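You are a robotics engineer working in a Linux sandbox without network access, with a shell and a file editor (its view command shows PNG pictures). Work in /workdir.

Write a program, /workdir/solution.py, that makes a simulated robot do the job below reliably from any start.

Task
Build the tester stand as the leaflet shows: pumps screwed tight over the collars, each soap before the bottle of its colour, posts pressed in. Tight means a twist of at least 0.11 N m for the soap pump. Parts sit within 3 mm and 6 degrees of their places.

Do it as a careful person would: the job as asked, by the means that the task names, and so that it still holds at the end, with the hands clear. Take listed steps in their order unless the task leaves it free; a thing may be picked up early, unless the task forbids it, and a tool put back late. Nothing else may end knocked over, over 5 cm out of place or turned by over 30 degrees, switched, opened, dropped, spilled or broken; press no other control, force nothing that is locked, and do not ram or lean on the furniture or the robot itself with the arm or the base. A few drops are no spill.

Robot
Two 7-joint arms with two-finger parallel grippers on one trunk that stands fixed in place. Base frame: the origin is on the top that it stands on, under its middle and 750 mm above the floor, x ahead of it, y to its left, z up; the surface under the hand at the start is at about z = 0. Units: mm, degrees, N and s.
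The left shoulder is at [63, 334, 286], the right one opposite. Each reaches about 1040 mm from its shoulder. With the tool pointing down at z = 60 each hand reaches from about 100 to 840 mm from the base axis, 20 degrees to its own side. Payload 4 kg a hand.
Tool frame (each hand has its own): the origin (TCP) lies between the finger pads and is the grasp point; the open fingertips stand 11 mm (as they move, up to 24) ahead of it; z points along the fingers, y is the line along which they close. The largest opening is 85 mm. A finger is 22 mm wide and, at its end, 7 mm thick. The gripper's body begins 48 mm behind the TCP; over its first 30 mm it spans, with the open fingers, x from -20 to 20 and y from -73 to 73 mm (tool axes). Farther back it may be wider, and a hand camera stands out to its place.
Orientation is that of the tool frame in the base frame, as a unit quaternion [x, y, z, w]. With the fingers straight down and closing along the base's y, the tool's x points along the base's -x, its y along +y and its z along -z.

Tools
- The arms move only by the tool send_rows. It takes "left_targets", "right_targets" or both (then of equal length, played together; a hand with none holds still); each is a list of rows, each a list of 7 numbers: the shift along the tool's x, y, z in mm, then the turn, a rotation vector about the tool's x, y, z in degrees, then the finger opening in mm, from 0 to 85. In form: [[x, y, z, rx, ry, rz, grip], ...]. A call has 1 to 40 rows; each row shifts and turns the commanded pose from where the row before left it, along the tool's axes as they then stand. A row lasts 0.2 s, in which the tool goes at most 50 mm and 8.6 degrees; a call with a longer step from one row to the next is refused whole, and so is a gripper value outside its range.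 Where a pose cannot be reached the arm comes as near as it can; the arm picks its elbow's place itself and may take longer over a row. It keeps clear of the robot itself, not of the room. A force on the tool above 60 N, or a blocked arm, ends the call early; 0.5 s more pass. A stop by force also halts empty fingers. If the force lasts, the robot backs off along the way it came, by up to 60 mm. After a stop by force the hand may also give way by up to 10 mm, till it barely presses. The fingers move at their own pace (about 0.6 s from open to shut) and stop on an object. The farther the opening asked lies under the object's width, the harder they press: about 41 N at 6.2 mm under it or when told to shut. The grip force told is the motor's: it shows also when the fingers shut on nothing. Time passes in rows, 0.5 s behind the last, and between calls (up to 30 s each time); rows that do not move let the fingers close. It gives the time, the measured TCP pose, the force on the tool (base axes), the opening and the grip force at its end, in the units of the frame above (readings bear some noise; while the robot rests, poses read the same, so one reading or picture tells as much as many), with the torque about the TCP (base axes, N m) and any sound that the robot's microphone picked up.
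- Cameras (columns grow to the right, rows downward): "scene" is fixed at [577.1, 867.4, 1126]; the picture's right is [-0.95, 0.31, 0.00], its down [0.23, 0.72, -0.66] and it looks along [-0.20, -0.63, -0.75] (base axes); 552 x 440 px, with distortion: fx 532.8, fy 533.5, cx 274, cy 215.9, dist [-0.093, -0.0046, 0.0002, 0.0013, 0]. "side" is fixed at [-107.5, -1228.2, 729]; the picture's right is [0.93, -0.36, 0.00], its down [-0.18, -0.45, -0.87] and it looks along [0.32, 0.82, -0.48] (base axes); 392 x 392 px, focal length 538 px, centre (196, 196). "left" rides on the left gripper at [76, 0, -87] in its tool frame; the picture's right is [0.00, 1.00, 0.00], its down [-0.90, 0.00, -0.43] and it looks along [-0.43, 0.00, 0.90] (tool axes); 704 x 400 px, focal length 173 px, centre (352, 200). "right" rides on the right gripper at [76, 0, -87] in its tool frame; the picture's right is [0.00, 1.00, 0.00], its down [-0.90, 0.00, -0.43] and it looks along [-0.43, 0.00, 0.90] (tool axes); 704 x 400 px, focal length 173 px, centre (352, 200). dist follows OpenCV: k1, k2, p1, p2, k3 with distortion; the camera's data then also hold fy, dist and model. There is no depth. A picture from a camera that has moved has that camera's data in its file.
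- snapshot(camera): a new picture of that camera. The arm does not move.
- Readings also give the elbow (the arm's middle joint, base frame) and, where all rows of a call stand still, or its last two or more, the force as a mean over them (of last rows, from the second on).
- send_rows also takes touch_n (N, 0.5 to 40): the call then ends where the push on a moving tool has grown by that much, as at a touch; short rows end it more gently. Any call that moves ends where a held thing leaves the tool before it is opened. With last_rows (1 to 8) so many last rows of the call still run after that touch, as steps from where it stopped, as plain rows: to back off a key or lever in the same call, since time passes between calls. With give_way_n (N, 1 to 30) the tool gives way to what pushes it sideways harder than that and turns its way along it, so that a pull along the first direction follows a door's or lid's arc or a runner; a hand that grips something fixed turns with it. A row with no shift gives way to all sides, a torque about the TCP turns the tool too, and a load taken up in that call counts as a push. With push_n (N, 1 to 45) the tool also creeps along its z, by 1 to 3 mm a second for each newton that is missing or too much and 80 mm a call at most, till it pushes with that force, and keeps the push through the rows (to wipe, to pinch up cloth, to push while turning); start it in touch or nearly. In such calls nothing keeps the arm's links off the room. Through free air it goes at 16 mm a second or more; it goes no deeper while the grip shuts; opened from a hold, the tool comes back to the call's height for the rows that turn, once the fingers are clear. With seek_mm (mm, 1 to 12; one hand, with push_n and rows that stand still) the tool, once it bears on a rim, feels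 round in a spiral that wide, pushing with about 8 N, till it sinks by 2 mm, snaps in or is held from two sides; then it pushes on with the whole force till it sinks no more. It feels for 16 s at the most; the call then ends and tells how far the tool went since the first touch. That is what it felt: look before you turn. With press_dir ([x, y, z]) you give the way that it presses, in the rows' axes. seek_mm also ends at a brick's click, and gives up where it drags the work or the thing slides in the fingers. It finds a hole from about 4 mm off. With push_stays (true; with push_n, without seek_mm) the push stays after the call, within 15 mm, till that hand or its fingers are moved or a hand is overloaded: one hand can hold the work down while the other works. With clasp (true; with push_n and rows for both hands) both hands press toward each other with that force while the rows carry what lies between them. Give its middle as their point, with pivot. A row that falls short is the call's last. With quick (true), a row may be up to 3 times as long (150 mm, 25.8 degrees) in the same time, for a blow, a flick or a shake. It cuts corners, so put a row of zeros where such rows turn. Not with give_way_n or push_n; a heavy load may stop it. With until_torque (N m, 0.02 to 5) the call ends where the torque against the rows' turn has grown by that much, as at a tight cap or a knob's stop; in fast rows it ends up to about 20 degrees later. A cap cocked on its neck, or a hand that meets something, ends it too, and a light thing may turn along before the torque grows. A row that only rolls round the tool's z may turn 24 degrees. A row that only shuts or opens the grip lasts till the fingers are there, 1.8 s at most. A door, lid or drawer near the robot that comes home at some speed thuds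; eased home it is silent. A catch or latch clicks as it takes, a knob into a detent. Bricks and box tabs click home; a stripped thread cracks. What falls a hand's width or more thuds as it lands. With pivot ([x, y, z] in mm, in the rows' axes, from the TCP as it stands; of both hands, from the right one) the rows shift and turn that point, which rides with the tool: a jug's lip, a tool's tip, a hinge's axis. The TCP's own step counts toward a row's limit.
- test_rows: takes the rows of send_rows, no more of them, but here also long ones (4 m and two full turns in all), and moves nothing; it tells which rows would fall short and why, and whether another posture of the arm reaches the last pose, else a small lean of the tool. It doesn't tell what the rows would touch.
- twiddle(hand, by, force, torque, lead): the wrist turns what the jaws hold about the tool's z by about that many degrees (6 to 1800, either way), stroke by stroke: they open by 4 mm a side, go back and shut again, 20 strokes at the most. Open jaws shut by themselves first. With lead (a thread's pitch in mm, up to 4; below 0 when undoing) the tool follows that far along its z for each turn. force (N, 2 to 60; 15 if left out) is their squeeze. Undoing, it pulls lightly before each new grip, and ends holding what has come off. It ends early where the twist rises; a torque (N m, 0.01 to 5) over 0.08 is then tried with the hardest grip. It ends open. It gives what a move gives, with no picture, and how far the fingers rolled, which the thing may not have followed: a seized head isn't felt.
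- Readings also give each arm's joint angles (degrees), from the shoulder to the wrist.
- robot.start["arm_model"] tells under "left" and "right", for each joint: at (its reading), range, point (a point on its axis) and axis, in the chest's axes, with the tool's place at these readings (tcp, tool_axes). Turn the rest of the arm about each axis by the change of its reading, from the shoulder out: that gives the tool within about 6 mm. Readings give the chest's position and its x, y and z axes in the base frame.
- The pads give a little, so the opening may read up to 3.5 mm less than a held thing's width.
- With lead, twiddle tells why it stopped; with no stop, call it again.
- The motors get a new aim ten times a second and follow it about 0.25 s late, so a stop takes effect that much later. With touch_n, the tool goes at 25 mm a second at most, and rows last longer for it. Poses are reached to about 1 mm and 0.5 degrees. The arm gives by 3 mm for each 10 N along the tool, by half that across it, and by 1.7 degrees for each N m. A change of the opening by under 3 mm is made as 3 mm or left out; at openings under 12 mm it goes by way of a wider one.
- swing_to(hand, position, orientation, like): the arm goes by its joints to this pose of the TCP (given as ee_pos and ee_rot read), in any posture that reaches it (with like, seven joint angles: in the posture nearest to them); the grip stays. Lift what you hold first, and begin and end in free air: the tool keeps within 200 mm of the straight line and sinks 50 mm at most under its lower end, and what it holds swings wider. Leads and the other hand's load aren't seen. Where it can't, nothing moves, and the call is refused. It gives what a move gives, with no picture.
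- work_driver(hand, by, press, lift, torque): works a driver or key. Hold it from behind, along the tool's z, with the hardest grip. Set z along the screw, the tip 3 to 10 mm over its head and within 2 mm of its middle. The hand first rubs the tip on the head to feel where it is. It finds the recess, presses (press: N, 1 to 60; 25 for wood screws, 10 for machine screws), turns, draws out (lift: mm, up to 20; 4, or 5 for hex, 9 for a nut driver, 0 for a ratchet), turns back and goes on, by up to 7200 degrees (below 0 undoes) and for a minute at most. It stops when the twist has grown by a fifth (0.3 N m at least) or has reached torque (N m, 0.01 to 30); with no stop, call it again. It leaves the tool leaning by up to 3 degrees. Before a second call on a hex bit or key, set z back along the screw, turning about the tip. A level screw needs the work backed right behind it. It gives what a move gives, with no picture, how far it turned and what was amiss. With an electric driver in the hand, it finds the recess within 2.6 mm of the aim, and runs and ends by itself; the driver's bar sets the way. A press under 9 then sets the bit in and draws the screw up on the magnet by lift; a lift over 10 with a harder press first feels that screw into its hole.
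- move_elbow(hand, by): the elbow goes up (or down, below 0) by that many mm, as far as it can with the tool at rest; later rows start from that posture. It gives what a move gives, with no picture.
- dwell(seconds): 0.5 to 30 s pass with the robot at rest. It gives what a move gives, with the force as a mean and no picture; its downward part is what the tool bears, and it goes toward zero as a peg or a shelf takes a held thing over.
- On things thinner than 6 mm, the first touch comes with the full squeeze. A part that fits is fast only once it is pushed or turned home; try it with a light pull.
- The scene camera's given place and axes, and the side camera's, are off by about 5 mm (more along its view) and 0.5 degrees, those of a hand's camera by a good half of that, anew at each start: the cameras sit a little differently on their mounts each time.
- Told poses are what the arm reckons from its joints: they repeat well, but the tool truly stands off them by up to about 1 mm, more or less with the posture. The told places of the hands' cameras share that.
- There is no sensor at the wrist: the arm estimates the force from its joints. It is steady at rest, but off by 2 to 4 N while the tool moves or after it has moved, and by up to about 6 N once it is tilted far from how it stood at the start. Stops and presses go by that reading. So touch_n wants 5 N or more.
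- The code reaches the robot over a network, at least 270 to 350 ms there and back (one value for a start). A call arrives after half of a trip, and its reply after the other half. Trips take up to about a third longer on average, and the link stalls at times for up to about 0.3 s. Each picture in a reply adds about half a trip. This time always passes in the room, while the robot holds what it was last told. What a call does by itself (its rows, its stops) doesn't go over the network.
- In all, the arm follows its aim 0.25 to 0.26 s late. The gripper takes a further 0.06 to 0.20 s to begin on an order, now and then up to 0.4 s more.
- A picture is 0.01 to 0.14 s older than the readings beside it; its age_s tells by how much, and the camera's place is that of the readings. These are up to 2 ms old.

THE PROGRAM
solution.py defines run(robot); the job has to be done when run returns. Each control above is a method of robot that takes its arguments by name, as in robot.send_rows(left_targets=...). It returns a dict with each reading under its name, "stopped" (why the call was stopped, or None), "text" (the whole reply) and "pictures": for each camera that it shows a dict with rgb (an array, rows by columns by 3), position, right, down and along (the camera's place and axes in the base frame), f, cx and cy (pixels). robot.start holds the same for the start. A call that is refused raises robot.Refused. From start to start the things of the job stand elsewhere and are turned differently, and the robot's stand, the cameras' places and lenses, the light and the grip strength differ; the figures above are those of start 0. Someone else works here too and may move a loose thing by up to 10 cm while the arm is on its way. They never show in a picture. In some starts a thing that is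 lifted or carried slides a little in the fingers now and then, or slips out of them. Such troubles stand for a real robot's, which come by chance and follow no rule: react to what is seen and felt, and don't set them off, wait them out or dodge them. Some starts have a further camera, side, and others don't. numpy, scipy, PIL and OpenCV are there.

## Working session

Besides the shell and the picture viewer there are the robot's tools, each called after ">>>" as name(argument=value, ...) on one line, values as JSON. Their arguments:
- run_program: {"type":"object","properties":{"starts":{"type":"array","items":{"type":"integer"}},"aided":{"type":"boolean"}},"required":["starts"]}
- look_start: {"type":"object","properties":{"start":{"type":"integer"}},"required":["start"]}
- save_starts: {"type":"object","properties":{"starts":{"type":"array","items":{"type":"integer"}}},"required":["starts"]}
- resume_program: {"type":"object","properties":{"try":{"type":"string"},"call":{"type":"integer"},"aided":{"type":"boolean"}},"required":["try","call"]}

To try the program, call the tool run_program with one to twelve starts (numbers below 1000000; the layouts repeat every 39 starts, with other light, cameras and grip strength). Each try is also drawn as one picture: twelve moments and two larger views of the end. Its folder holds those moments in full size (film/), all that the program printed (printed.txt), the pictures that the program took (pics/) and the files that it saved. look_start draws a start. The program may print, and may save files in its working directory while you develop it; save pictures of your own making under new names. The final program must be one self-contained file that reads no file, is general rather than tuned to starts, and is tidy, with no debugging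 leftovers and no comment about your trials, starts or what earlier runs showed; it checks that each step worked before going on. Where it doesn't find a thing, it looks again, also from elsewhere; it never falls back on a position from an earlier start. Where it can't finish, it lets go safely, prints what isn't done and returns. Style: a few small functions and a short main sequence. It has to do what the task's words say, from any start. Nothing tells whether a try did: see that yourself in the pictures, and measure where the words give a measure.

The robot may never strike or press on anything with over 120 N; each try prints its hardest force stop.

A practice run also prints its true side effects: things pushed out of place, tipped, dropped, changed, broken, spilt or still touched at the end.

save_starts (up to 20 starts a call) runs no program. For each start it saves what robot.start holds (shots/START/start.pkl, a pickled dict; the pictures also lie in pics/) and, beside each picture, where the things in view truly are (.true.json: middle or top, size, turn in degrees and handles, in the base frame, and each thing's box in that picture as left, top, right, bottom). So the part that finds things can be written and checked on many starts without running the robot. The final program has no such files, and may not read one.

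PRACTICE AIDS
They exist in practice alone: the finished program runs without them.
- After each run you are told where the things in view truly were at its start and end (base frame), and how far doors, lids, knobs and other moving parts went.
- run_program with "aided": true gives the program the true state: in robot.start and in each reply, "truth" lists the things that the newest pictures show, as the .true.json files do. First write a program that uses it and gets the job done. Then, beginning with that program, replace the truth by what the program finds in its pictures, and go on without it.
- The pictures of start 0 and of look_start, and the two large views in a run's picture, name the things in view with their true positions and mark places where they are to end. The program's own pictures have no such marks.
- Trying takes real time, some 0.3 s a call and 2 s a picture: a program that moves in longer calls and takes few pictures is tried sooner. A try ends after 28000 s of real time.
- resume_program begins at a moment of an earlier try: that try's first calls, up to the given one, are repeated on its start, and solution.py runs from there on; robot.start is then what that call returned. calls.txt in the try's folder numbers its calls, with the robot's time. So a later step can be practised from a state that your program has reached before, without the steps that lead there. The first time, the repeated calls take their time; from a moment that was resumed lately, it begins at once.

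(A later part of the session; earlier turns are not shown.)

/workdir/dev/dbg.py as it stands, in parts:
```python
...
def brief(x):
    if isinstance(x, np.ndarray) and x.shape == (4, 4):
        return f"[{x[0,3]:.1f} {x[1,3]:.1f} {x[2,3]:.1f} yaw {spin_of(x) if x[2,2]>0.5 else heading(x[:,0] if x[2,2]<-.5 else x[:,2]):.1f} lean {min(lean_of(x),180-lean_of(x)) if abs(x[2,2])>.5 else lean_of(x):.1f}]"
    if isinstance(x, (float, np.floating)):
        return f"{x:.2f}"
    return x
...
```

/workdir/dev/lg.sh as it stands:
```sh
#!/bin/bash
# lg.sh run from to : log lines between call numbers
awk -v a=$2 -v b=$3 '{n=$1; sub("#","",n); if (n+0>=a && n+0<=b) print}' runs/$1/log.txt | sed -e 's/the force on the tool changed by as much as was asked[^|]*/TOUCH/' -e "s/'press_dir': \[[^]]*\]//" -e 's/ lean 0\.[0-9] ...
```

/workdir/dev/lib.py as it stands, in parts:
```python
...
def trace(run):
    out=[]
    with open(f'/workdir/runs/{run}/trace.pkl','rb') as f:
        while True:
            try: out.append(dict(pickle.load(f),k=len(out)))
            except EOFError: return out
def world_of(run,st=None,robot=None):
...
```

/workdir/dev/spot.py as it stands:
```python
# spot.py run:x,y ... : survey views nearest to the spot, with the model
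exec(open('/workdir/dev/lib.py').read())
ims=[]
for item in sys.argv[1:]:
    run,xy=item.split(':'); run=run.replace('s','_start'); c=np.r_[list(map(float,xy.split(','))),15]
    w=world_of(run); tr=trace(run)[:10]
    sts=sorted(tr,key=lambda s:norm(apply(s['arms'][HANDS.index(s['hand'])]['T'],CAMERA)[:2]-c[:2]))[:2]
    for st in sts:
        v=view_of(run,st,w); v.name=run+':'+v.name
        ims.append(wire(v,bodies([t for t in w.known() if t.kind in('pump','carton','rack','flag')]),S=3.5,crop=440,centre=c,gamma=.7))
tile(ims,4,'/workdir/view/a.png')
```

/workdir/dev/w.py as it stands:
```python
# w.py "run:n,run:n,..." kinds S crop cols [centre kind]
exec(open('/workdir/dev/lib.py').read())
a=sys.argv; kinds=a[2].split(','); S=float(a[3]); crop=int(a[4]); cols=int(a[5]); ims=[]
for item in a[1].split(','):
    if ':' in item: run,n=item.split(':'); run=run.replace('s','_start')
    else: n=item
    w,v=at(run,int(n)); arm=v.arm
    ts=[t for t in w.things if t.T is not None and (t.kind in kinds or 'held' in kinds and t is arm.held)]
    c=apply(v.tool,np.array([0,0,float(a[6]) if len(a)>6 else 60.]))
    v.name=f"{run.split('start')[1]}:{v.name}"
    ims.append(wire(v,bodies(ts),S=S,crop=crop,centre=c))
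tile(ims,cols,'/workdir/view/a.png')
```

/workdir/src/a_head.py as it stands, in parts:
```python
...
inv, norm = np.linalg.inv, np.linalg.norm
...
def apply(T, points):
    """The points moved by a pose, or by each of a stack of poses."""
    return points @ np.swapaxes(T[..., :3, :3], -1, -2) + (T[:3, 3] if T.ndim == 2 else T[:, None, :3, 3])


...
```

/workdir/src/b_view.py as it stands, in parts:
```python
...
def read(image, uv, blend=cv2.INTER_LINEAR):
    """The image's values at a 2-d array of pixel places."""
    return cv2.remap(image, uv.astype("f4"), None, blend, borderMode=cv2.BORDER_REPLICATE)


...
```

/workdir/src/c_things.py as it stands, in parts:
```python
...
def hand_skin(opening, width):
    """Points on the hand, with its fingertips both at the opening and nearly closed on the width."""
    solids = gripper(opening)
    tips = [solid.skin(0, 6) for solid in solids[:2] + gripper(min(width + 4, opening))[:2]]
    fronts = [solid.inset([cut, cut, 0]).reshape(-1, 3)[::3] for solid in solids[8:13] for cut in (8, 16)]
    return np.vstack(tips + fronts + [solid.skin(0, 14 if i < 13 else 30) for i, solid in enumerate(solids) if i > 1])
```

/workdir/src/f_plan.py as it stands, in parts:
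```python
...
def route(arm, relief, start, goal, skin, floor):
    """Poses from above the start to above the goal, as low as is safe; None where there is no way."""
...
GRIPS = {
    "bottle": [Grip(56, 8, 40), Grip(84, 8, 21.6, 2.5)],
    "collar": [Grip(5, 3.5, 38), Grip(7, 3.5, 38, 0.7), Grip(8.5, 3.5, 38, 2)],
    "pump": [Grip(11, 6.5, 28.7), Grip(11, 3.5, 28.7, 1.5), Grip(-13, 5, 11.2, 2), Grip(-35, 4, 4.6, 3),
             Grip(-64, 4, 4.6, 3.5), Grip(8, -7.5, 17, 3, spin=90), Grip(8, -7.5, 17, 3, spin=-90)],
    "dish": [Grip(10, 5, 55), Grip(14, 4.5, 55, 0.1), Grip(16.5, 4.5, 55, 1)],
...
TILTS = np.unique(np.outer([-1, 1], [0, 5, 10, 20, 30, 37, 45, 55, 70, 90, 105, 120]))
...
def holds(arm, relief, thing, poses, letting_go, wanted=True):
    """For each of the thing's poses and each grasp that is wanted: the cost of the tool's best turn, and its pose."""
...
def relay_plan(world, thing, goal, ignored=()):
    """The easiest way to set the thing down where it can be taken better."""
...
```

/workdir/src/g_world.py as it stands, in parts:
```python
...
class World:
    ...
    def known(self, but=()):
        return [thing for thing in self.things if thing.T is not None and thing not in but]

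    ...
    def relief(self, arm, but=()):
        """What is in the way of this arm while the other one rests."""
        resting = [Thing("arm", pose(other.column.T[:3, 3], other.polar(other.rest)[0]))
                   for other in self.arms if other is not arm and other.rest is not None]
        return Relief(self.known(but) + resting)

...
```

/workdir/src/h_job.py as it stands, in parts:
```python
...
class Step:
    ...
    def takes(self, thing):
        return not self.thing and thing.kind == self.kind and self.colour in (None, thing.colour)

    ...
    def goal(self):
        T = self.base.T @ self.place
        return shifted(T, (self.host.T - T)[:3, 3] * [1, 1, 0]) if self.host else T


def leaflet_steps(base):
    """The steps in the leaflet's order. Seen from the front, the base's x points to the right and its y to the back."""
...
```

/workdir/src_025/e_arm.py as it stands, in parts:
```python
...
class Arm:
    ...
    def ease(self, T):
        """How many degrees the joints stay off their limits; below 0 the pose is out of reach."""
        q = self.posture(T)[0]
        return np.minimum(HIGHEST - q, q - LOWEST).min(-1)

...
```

```bash
cd /workdir; dev/lg.sh 028_start4 298 372 210 | grep -v " look$" | grep -v "find post\|find dish\|find .* soap" | head -60; python3 dev/w.py 028s4:301,303,305,308 leaflet,pump,rack 2.2 440 4 200
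```

```text
 298 t982 l move_ {'by': 42.39434229057815} [372.8 99.9 177.4 yaw 157.6] w42.3 F[ 0.4 -0.7 1.4] q3 -25 q7 154 
 299 t989 l [372.1 99.4 186.5 yaw -7.0] w42.3 F[ 0.9 0.8 -0.4] q3 16 q7 -23 
 300 t992 l T8 [373.4 99.5 125.5 yaw -6.9] w42.3 F[ 1.2 -0.4 2.3] q3 16 q7 -18 
 301 t1004 l twidd {'by': 180.0, 'force': 15, 'torque': 0.18, 'lead': 3.0} [372.9 99.6 126.4 yaw -23.5] w43.5 F[ 2. -1.1 -0.5] q3 11 q7 -5 fingers rolled: 12.0 | strokes: 2 | stopped: the twist at the wrist ros
#301 t1004 stroke -180.00 12.00 552.00 the twist at the wrist rose to the torque asked for [-0. 0.6 -0.6]
 302 t1006 l [373.3 99.6 176.8 yaw -23.5] w43.5 F[ 1.9 -2.5 -0.5] q3 12 q7 -7 
 303 t1008 l [314.2 140.7 182.9 yaw -36.6] w85.2 F[1.2 0.1 0.8] q3 9 q7 2 
#304 t1008 track 0.96 [ 0.1 -0. ] ERR [1.2 0.3 0. ] tilt 0 -0.01
#304 t1008 host 0.80 [-0. 0.] 
#304 t1008 pump 0.99 0.99 0.00 [0.5 0.0 84.8 yaw -9.2 lean 1.4] nozzle 81.00 80.79
#304 t1008 STEP pump at [38, 19] [169.8 -505.1 85.7 yaw -140.1 lean 19.7] [inf] inf None
 305 t1023 l [405.5 530.2 339.4 yaw 30.3] w85.2 F[ 1.2 -0.2 -0.1] q3 42 q7 10 
#305 t1023 there is no way for the right arm 
#305 t1023 there is no way for the right arm 
#305 t1023 there is no way for the right arm 
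 306 t1029 r [233.4 -221.9 242.1 yaw -58.8] w84.9 F[-0.8 -0.5 0.2] q3 -5 q7 -88 
 308 t1032 r [239.3 -193.1 242.0 yaw -50.9] w84.9 F[ 0.4 -1.1 -0.3] q3 -9 q7 -87 
#309 t1032 find pump 0.16 [155.0 -496.8 48.7 yaw 89.7 lean 31.8] moved 40.67 5
#309 t1032 find pump 0.14 [158.6 -498.2 51.1 yaw 114.2 lean 40.9] moved None 4
#309 t1032 TROUBLE pump at [38, 19] no hand gets at the pump 
 310 t1034 r [239.3 -193.5 242.1 yaw -51.0] w84.9 F[ 0.2 -1.2 0. ] q3 -8 q7 -87 
 311 t1035 r [239.6 -193.5 260.5 yaw -51.0] w84.9 F[-0.6 -0.5 -0.2] q3 -8 q7 -86 
#311 t1035 there is no way for the right arm 
#311 t1035 there is no way for the right arm 
#311 t1035 there is no way for the right arm 
 312 t1043 r [198.5 -301.6 236.4 yaw 11.4] w84.9 F[ 0.2 0. -0.3] q3 15 q7 -12 
 314 t1046 r [215.6 -277.6 236.1 yaw 18.6] w84.9 F[-1. -0.4 -0.2] q3 14 q7 -8 
#315 t1046 find pump 0.14 [151.9 -507.6 38.4 yaw 92.1 lean 33.0] moved None 4
#315 t1046 find pump 0.23 [164.9 -497.4 57.4 yaw 91.4 lean 37.2] moved None 4
#315 t1046 STEP pump at [38, 19] [164.9 -497.4 57.4 yaw 91.4 lean 37.2] [inf] inf None
#315 t1046 there is no way for the right arm 
#315 t1046 there is no way for the right arm 
#315 t1046 there is no way for the right arm 
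 316 t1068 r [229.5 -307.2 233.6 yaw -86.9] w84.9 F[-0.4 0. -1. ] q3 2 q7 -95 
 318 t1073 r [212.4 -270.6 232.3 yaw 21.5] w84.9 F[-0.7 -0.8 -0.2] q3 12 q7 -6 
#319 t1073 find pump 0.09 [-4.6 -285.1 85.5 yaw -4.7 lean 10.2] moved 273.03 9
#319 t1073 find pump 0.05 [127.1 -299.9 87.5 yaw -55.0 lean 21.0] moved None 10
#319 t1073 TROUBLE pump at [38, 19] no hand gets at the pump 
 320 t1075 r [212.6 -270.4 232.3 yaw 21.5] w84.9 F[-0.2 -0.2 -0.3] q3 12 q7 -7 
 321 t1077 r [212.5 -270.7 260.2 yaw 21.4] w84.9 F[-0.6 -0.2 -0.1] q3 12 q7 -8 
#321 t1077 there is no way for the right arm 
#321 t1077 there is no way for the right arm 
#321 t1077 there is no way for the right arm 
 322 t1086 r [229.3 -306.3 234.3 yaw -87.1] w84.9 F[-0.2 -0.2 0.3] q3 2 q7 -96 
 324 t1089 r [233.4 -185.6 233.9 yaw -48.8] w84.9 F[ 0.5 0.2 -0.4] q3 -14 q7 -86 
#325 t1089 find pump 0.09 [150.2 -506.0 50.3 yaw 62.8 lean 32.6] moved None 9
#325 t1089 find pump 0.04 [109.3 -289.8 50.7 yaw 83.2 lean 29.8] moved None 8
#325 t1089 there is no way for the right arm 
#325 t1089 there is no way for the right arm 
#325 t1089 there is no way for the right arm 
 326 t1099 r [229.2 -307.8 232.5 yaw -87.1] w84.9 F[0.2 0.8 0.6] q3 1 q7 -94 
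 328 t1103 r [233.1 -185.3 232.9 yaw -48.4] w84.9 F[-0.7 -0.8 0.6] q3 -15 q7 -85 
#329 t1103 find pump 0.06 [-0.7 -285.7 88.4 yaw -142.8 lean 17.1] moved None 10
#329 t1103 find pump 0.07 [28.0 -218.9 96.2 yaw 78.6 lean 49.0] moved None 11
 330 t1114 r [247.2 -257.2 338.6 yaw -69.4] w84.9 F[ 0.6 -1. -0.5] q3 -3 q7 -89 
 332 t1119 r [231.9 -201.0 338.0 yaw 36.7] w84.9 F[ 0.6 -1.1 0.5] q3 4 q7 -2 
 334 t1123 r [404.2 -34.6 338.9 yaw 40.7] w84.9 F[-0.8 -0.6 0.2] q3 3 q7 1 
 336 t1126 r [221.9 153.0 337.4 yaw 71.0] w84.9 F[-0.7 -1.3 -0.9] q3 -8 q7 -3 
 338 t1131 r [77.6 -22.2 339.1 yaw 87.6] w84.9 F[ 0.1 0.5 -1.5] q3 -16 q7 1 
 340 t1135 r [-46.1 -179.2 485.5 yaw 125.0] w84.9 F[-0.5 0.4 0.4] q3 -22 q7 17 
```

View /workdir/view/a.png

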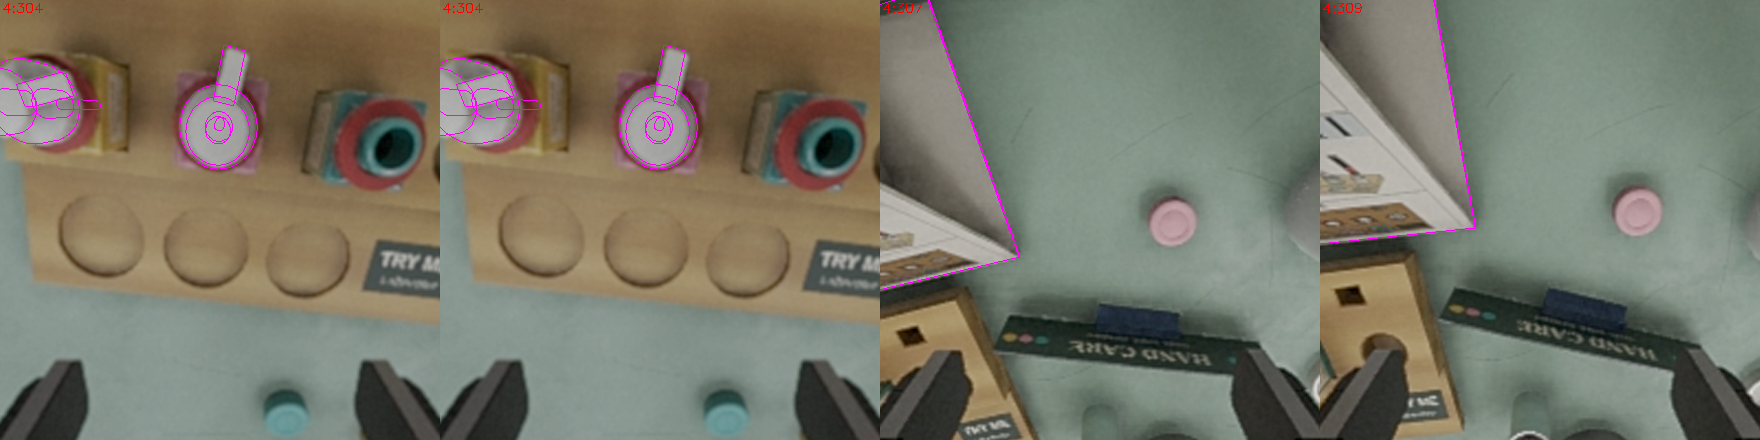

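```bash
cd /workdir; grep "find pump" runs/028_start4/log.txt | cut -c1-130 | awk '{print}' | head -40; grep -c . runs/028_start4/log.txt; grep "find pump" runs/027_start4/log.txt | cut -c1-130;  python3 dev/spot.py 028s4:590,162 027s4:590,162; cat runs/028_start4/printed.txt | tail -8
```

```text
#28 t84 c31 find pump 0.52  [506.0 504.7 17.6 yaw -169.5 lean 79.2] moved None 9
#28 t84 c34 find pump 0.57  [555.5 450.2 14.4 yaw 60.0 lean 90.8] moved None 9
#28 t84 c38 find pump 0.27  [169.8 -505.1 85.7 yaw -140.1 lean 19.7] moved None 23
#135 t374 c75 find pump 0.62  [505.6 504.0 17.5 yaw -169.5 lean 78.5] moved 0.87 2
#141 t384 c76 find pump 0.60  [506.6 504.1 17.9 yaw -169.8 lean 77.6] moved 1.23 2
#208 t651 c95 find pump 0.66  [556.2 447.9 13.9 yaw 60.1 lean 89.4] moved 2.44 2
#214 t662 c97 find pump 0.62  [556.0 448.3 15.9 yaw 60.0 lean 90.7] moved 2.07 2
#309 t1032 c130 find pump 0.16  [155.0 -496.8 48.7 yaw 89.7 lean 31.8] moved 40.67 5
#309 t1032 c131 find pump 0.14  [158.6 -498.2 51.1 yaw 114.2 lean 40.9] moved None 4
#315 t1046 c136 find pump 0.14  [151.9 -507.6 38.4 yaw 92.1 lean 33.0] moved None 4
#315 t1046 c137 find pump 0.23  [164.9 -497.4 57.4 yaw 91.4 lean 37.2] moved None 4
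#319 t1073 c154 find pump 0.09  [-4.6 -285.1 85.5 yaw -4.7 lean 10.2] moved 273.03 9
#319 t1073 c155 find pump 0.05  [127.1 -299.9 87.5 yaw -55.0 lean 21.0] moved None 10
#325 t1089 c161 find pump 0.09  [150.2 -506.0 50.3 yaw 62.8 lean 32.6] moved None 9
#325 t1089 c161 find pump 0.04  [109.3 -289.8 50.7 yaw 83.2 lean 29.8] moved None 8
#329 t1103 c169 find pump 0.06  [-0.7 -285.7 88.4 yaw -142.8 lean 17.1] moved None 10
#329 t1103 c169 find pump 0.07  [28.0 -218.9 96.2 yaw 78.6 lean 49.0] moved None 11
#350 t1154 c182 find pump 0.40  [588.9 162.3 15.6 yaw -168.5 lean 82.0] moved None 9
#352 t1166 c188 find pump 0.40  [587.7 163.4 15.1 yaw -169.4 lean 82.9] moved 1.68 2
#358 t1179 c191 find pump 0.43  [587.7 162.7 17.4 yaw -169.2 lean 79.7] moved 2.94 2
#362 t1188 c195 find pump 0.40  [587.7 162.8 17.0 yaw -169.0 lean 79.3] moved 1.36 8
#374 t1232 c204 find pump 0.34  [594.7 153.7 27.0 yaw -161.6 lean 73.2] moved 13.67 8
#378 t1241 c207 find pump 0.40  [595.6 153.9 20.5 yaw -161.9 lean 75.5] moved 6.09 2
#382 t1254 c211 find pump 0.41  [595.8 155.5 18.0 yaw -161.3 lean 80.0] moved 2.00 2
#394 t1292 c231 find pump 0.50  [597.0 155.7 17.9 yaw -161.4 lean 76.9] moved 2.05 2
#394 t1292 c231 find pump 0.51  [597.0 155.7 17.9 yaw -161.4 lean 77.0] moved 0.01 2
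#398 t1305 c238 find pump 0.45  [595.8 156.2 17.1 yaw -161.5 lean 76.9] moved 1.54 2
#410 t1348 c261 find pump 0.45  [596.9 155.5 17.0 yaw -161.3 lean 76.6] moved 1.73 2
#410 t1348 c261 find pump 0.45  [596.9 155.5 17.0 yaw -161.3 lean 76.6] moved 0.01 2
#422 t1391 c282 find pump 0.43  [596.4 155.8 16.9 yaw -161.3 lean 78.7] moved 0.55 2
#422 t1391 c282 find pump 0.43  [596.4 155.8 16.9 yaw -161.4 lean 78.8] moved 0.03 2
#426 t1410 c290 find pump 0.40  [596.0 153.9 17.1 yaw -161.5 lean 75.5] moved 1.94 2
1028
#28 t83 c29 find pump 0.52  [506.0 504.0 17.3 yaw -169.5 lean 78.9] moved None 9
#28 t83 c31 find pump 0.51  [555.0 449.2 14.6 yaw 59.9 lean 90.5] moved None 9
#28 t83 c36 find pump 0.41  [589.8 162.0 16.6 yaw -168.6 lean 78.3] moved None 23
pump at [38, 19]: no hand gets at the pump
pump at [38, 19]: no hand gets at the pump
pump at [38, 19]: no hand gets at the pump
pump at [38, 19]: no hand gets at the pump
pump at [38, 19]: no hand gets at the pump
pump at [38, 19]: no hand gets at the pump
not done: [pump at [38, 19]]
{'t': 1959.6, 'n': 628, 'pics': 170} 384
```

View /workdir/view/a.png

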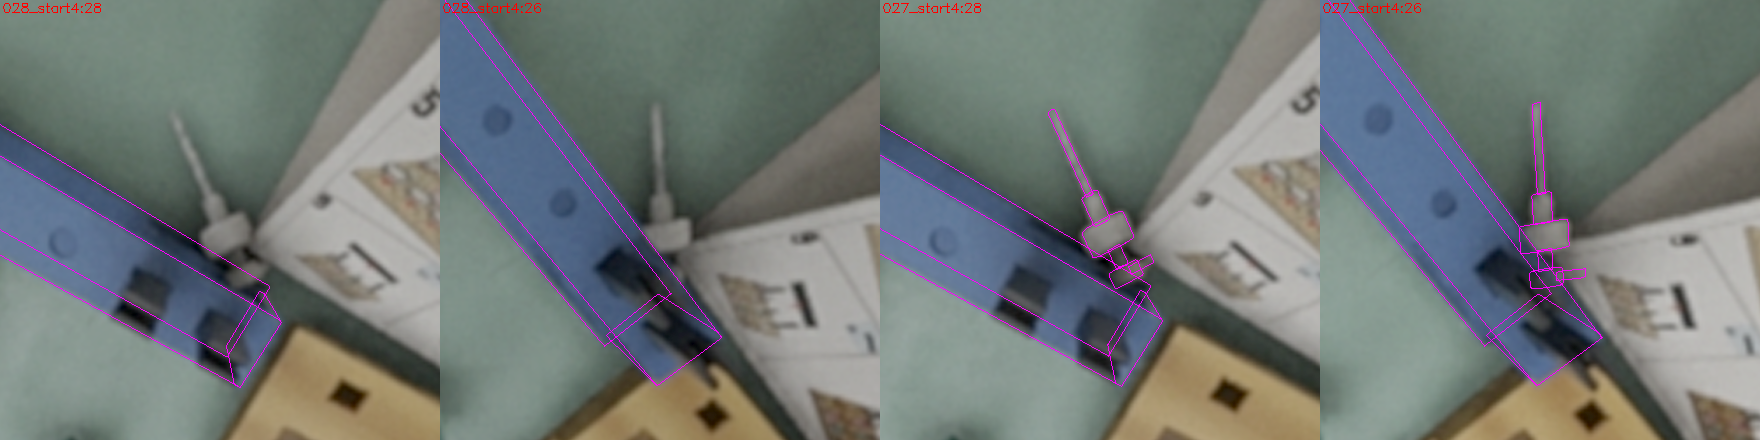

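```bash
cd /workdir; dev/lg.sh 028_start4 350 400 250 | grep -v " look$" | grep -v "find post\|find dish\|find .* soap\|find .* bottle" | head -60; cat dev/t36.py
```

```text
#350 t1154 find leaflet 0.00 [58.7 -482.7 0.0 yaw -46.3] moved None 8
#350 t1154 find pump 0.40 [588.9 162.3 15.6 yaw -168.5 lean 82.0] moved None 9
#350 t1154 STEP pump at [38, 19] [588.9 162.3 15.6 yaw -168.5 lean 82.0] [inf] 10.32 None
 351 t1166 l [654.0 175.2 172.2 yaw 11.6 lean 8.2] w85.2 F[1.7 0. 0.8] q3 25 q7 -15 
#352 t1166 find pump 0.40 [587.7 163.4 15.1 yaw -169.4 lean 82.9] moved 1.68 2
#352 t1166 plan pump [587.3 163.4 14.5 yaw -169.5 lean 83.6] ERR [-1.6 5.2 2.8] tilt 79 10.24 left [652.0 175.4 27.6 yaw 10.5 lean 6.4] [414.9 508.9 34.6 yaw 90.0] 4.60
 353 t1172 l [664.3 106.7 235.6 yaw 10.3 lean 6.4] w14.1 F[ 0.2 2.4 -0.9] q3 24 q7 -24 
 355 t1176 l [638.8 244.5 136.7 yaw 10.4 lean 6.6] w14.1 F[ 0.7 -1.6 -0.3] q3 27 q7 -5 
 357 t1179 l [652.4 174.9 124.1 yaw 10.9 lean 6.4] w14.1 F[0.8 2.1 1.1] q3 26 q7 -12 
#358 t1179 find pump 0.43 [587.7 162.7 17.4 yaw -169.2 lean 79.7] moved 2.94 2
#358 t1179 plan pump [589.0 163.2 16.9 yaw -169.3 lean 80.2] ERR [-0. 5. 4.3] tilt 79 11.19 left [631.2 171.2 29.3 yaw 10.7 lean 24.8] [414.9 485.2 33.9 yaw 90.0 lean 15.0] 4.60
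 359 t1185 l [618.7 240.3 124.2 yaw 10.4 lean 24.5] w85.2 F[ 1.7 -2.2 -0.4] q3 22 q7 -8 
 361 t1188 l [631.6 170.9 124.6 yaw 10.7 lean 24.9] w85.2 F[-0.8 -3. -0.6] q3 21 q7 -19 
#362 t1188 find pump 0.40 [587.7 162.8 17.0 yaw -169.0 lean 79.3] moved 1.36 8
#362 t1188 plan pump [588.5 163.0 17.6 yaw -169.1 lean 79.0] ERR [-0.6 4.9 4.7] tilt 79 11.58 left [630.9 171.2 29.2 yaw 10.9 lean 26.0] [414.9 485.2 33.9 yaw 90.0 lean 15.0] 4.60
 363 t1193 l [631.8 171.3 124.7 yaw 10.8 lean 24.9] w14.4 F[-1. -2.8 -0.2] q3 21 q7 -19 
 364 t1198 l T8 [630.1 171.5 29.0 yaw 11.0 lean 26.0] w14.4 F[-0.5 -1.9 0.7] q3 20 q7 -16 
 365 t1199 l [630.5 171.6 29.6 yaw 11.0 lean 25.9] w4.5 F[-0.9 -1.7 0.8] q3 20 q7 -16 
 366 t1202 l T9 [631.7 171.8 74.3 yaw 11.0 lean 25.9] w4.5 F[-0.1 -0.9 -1.8] q3 19 q7 -18 
 367 t1206 l [629.5 171.3 163.6 yaw 11.0 lean 25.7] w4.5 F[-1.7 0.9 -1.4] q3 -12 q7 -26 left hand out of reach, approached as far as the arm can: row 5 (row 5: joint 6 at its end (1 is at the shoulder); short by 11.0 mm and 0.0 degrees)
#367 t1206 TROUBLE pump at [38, 19] the left arm did not get to its goal: None 
 368 t1207 l T9 [629.5 171.2 163.5 yaw 11.0 lean 25.7] w4.5 F[-1.6 0.9 -1.5] q3 -12 q7 -26 
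 369 t1210 l [628.4 172.9 187.5 yaw 11.2 lean 24.6] w4.5 F[ 0.9 -1.5 -0.7] q3 -5 q7 -26 left hand out of reach, approached as far as the arm can: row 2 (row 2: joint 6 at its end (1 is at the shoulder); short by 8.0 mm and 1.0 degrees)
 370 t1217 l T6 [629.1 173.9 38.9 yaw 11.2 lean 24.3] w4.5 F[-1.5 0.7 0.3] q3 -5 q7 -22 stopped in row 33 (left hand): TOUCH
 371 t1218 l [629.1 173.8 38.8 yaw 11.2 lean 24.3] w10.8 F[-0.9 0.7 -0.6] q3 -5 q7 -22 
 372 t1220 l [629.7 174.0 99.2 yaw 11.3 lean 24.2] w10.8 F[-0.7 -0.9 -0.2] q3 -5 q7 -23 
#372 t1220 STEP pump at [38, 19] [587.5 165.2 25.7 yaw -168.6 lean 80.6] [inf] 13.05 None
 373 t1232 l [652.9 178.4 165.3 yaw -168.7 lean 9.4] w85.2 F[-0.2 -0.2 0.4] q3 -32 q7 145 
#374 t1232 find pump 0.34 [594.7 153.7 27.0 yaw -161.6 lean 73.2] moved 13.67 8
#374 t1232 plan pump [594.9 153.7 26.6 yaw -161.6 lean 72.3] ERR [-1.1 -1.6 12.8] tilt 78 10.48 left [632.4 166.2 35.2 yaw -161.6 lean 17.7] [465.3 381.4 34.6 yaw -90.0] 4.60
 375 t1238 l [609.5 232.2 123.2 yaw -161.8 lean 17.9] w85.2 F[ 0.6 -0.7 0.4] q3 -32 q7 143 
 377 t1241 l [632.9 166.6 123.5 yaw -161.6 lean 18.0] w85.2 F[ 0.2 -1.7 -0.3] q3 -31 q7 140 
#378 t1241 find pump 0.40 [595.6 153.9 20.5 yaw -161.9 lean 75.5] moved 6.09 2
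#378 t1241 plan pump [596.1 153.9 19.1 yaw -161.6 lean 77.3] ERR [ 0.4 -1.4 6.7] tilt 78 11.18 left [633.9 162.0 30.7 yaw 18.4 lean 17.4] [465.3 381.4 34.6 yaw 90.0] 4.60
 379 t1251 l [615.0 227.6 117.3 yaw 18.6 lean 17.5] w85.2 F[ 2.4 -0.2 0.3] q3 9 q7 -27 
 381 t1254 l [634.5 163.1 221.2 yaw 18.3 lean 17.0] w85.2 F[ 2.3 -1.7 -1.6] q3 8 q7 -32 
#382 t1254 find pump 0.41 [595.8 155.5 18.0 yaw -161.3 lean 80.0] moved 2.00 2
#382 t1254 plan pump [596.1 153.9 17.8 yaw -161.3 lean 76.6] ERR [ 0.4 -1.3 5.2] tilt 78 inf None None None None
#382 t1254 TROUBLE pump at [38, 19] no hand gets at the pump 
 383 t1258 l [634.5 162.9 221.3 yaw 18.3 lean 17.0] w85.2 F[ 2.9 -1.1 -1.3] q3 8 q7 -32 
 384 t1259 l [634.5 162.9 221.3 yaw 18.3 lean 17.0] w85.2 F[ 2.8 -1.2 -1.1] q3 8 q7 -32 
#384 t1259 STEP pump at [38, 19] [596.1 153.9 17.8 yaw -161.3 lean 76.6] [inf] inf None
 385 t1278 l [532.5 289.1 233.5 yaw -4.7] w85.2 F[-0.1 -0.9 -2. ] q3 2 q7 1 
 387 t1282 l [656.9 181.6 232.5 yaw -13.9] w85.2 F[ 1.7 -1.3 -0.3] q3 1 q7 0 
 389 t1285 l [535.3 185.5 233.2 yaw -17.2] w85.2 F[ 0.6 -1.1 0.8] q3 -1 q7 -0 
 391 t1289 l [420.5 188.8 233.6 yaw -21.2] w85.2 F[ 2.5 -0.9 1.7] q3 -4 q7 -1 
 393 t1292 l [542.0 78.2 232.6 yaw -27.3] w85.2 F[-0.2 -0.4 0. ] q3 -5 q7 -3 
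#394 t1292 find pump 0.50 [597.0 155.7 17.9 yaw -161.4 lean 76.9] moved 2.05 2
#394 t1292 find pump 0.51 [597.0 155.7 17.9 yaw -161.4 lean 77.0] moved 0.01 2
#394 t1292 TROUBLE pump at [38, 19] no hand gets at the pump 
 395 t1294 l [542.2 78.1 232.8 yaw -27.8] w85.2 F[ 0. -1. 0.8] q3 -5 q7 -2 
 396 t1296 l [542.1 78.4 260.8 yaw -27.8] w85.2 F[ 2.1 1.3 -0.8] q3 -5 q7 -2 
#396 t1296 STEP pump at [38, 19] [597.0 155.7 17.9 yaw -161.4 lean 77.0] [inf] 15.04 None
 397 t1305 l [634.6 164.1 208.0 yaw 18.6 lean 17.5] w85.2 F[ 2.3 0.9 -0.1] q3 6 q7 -32 
#398 t1305 find pump 0.45 [595.8 156.2 17.1 yaw -161.5 lean 76.9] moved 1.54 2
#398 t1305 plan pump [595.4 156.1 16.4 yaw -161.5 lean 76.8] ERR [-0.3 0.9 3.9] tilt 78 inf None None None None
#398 t1305 TROUBLE pump at [38, 19] no hand gets at the pump 
 399 t1309 l [634.4 163.9 207.6 yaw 18.5 lean 17.6] w85.2 F[ 1.8 0.7 -0.3] q3 6 q7 -32 
 400 t1310 l [634.2 164.0 214.3 yaw 18.5 lean 17.6] w85.2 F[ 0.8 0.6 -0.4] q3 6 q7 -32 
#400 t1310 STEP pump at [38, 19] [595.4 156.1 16.4 yaw -161.5 lean 76.8] [inf] inf None
exec(open('/workdir/dev/lib.py').read())
run,x,y=sys.argv[1].replace('s','_start'),float(sys.argv[2]),float(sys.argv[3])
w=world_of(run)
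p=min([t for t in w.known() if t.kind=='pump'],key=lambda t:norm(t.T[:2,3]-[x,y]))
for t in w.loose():
    if t is not p and t.kind in('bottle','collar','pump'): t.T=None
print(brief(p.T))
for arm in w.arms:
    arm.T=arm.rest; rel=w.relief(arm,[p])
    c,T=holds(arm,rel,p,[p.T],False)
    for i in np.argsort(c[0])[:6]:
        if c[0,i]<np.inf: print(arm.hand,c[0,i].round(1),GRIPS['pump'][i//len(TILTS)][:3],TILTS[i%len(TILTS)],'roll',np.degrees(np.arcsin(T[0,i][2,1])).round(),'route',route(arm,rel,arm.T,T[0,i],hand_skin(85,85),0) is not None,route(arm,rel,arm.T,T[0,i],hand_skin(15,15),0) is not None)
print(relay_plan(w,p,leaflet_steps(w.base)[8].goal()).cost)
```

```bash
cd /workdir; cat > dev/t37.py <<'E'
# t37.py run n kind x y : grasp costs in the state of look n
exec(open('/workdir/dev/lib.py').read())
run,n,kind,x,y=sys.argv[1].replace('s','_start'),int(sys.argv[2]),sys.argv[3],float(sys.argv[4]),float(sys.argv[5])
w=world_of(run,next(s for s in trace(run) if s['n']>=n))
p=min([t for t in w.known() if t.kind==kind],key=lambda t:norm(t.T[:2,3]-[x,y]))
print(brief(p.T),'wall',apply(inv(w.table),p.centre)); steps=leaflet_steps(w.base); goal=[s for s in steps if s.takes(p)][-1].goal()
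for arm in w.arms:
    arm.T=arm.rest; rel=w.relief(arm,[p])
    c,T=holds(arm,rel,p,[p.T],False)
    for i in np.argsort(c[0])[:8]:
        if c[0,i]<np.inf: print(arm.hand,c[0,i].round(1),GRIPS[kind][i//len(TILTS)][:3],TILTS[i%len(TILTS)],brief(T[0,i]),'roll',np.degrees(np.arcsin(T[0,i][2,1])).round(),'ease',arm.ease(T[0,i]).round(),'route',[route(arm,rel,arm.T,T[0,i],hand_skin(o,o),0) is not None for o in (85,15)], 'back',route(arm,rel,T[0,i],arm.T,hand_skin(15,15),0) is not None)
t=time.process_time(); q=relay_plan(w,p,goal); print('relay',q.cost,q.goal is not None and brief(q.goal),time.process_time()-t)
E
python3 dev/t37.py 028s4 398 pump 596 156; python3 dev/t37.py 028s10 92 bottle 691 436
```

```text
[597.0 155.7 17.9 yaw -161.4 lean 77.0] wall [-178.4  821.4   16.5]
left 2.8 (-35, 4, 4.6) 90 [634.9 164.0 29.3 yaw 18.6 lean 17.6] roll -12.0 ease 22.0 route [True, True] back True
relay 8.977918691223866 [465.3 346.4 14.4 yaw -90.0 lean 90.0] 3.8122137749999996
[691.5 436.5 20.2 yaw 69.6 lean 90.3] wall [-42.6 949.6  20. ]
relay inf False 1.1046459789999998
```

```bash
cd /workdir; grep "find leaflet\|find carton\|find .* carton\|find flag" runs/028_start4/log.txt | head -10 | cut -c1-120; python3 dev/spot.py 028s4:170,-505; python3 - <<'E'
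import cv2
a=cv2.imread('/workdir/view/a.png'); b=cv2.imread('/workdir/shots/4/pics/000_scene.png') if __import__('os').path.exists('/workdir/shots/4/pics/000_scene.png') else None
import numpy as np
a=a[:,:880]
if b is not None: a=np.hstack([a,b[:440]])
cv2.imwrite('/workdir/view/a.png',a)
E
```

```text
#28 t84 c21 find leaflet 0.71  [493.3 -67.8 -0.0 yaw -45.0 lean 0.0] moved None 8
#28 t84 c21 find leaflet 0.02  [864.1 350.6 0.0 yaw -40.5 lean 0.0] moved None 8
#28 t84 c23 find purple carton 0.44  [691.2 519.4 0.0 yaw 47.0 lean 0.0] moved None 3
#28 t84 c23 find green carton 0.53  [742.2 468.6 0.0 yaw 42.2 lean 0.0] moved None 3
#28 t84 c24 find orange carton 0.55  [640.5 570.0 0.0 yaw 43.1 lean 0.0] moved None 3
#28 t84 c24 find purple carton 0.41  [718.3 648.1 0.0 yaw 48.5 lean 0.0] moved None 2
#28 t84 c24 find green carton 0.32  [769.1 597.2 -0.0 yaw -138.8 lean 0.0] moved None 2
#28 t84 c24 find orange carton 0.40  [819.6 546.8 0.0 yaw 46.8 lean 0.0] moved None 3
#28 t84 c39 find flag 0.52  [863.1 488.4 0.0 yaw 148.8 lean 0.0] moved None 2
#350 t1154 c180 find leaflet 0.00  [58.7 -482.7 0.0 yaw -46.3 lean 0.0] moved None 8
```

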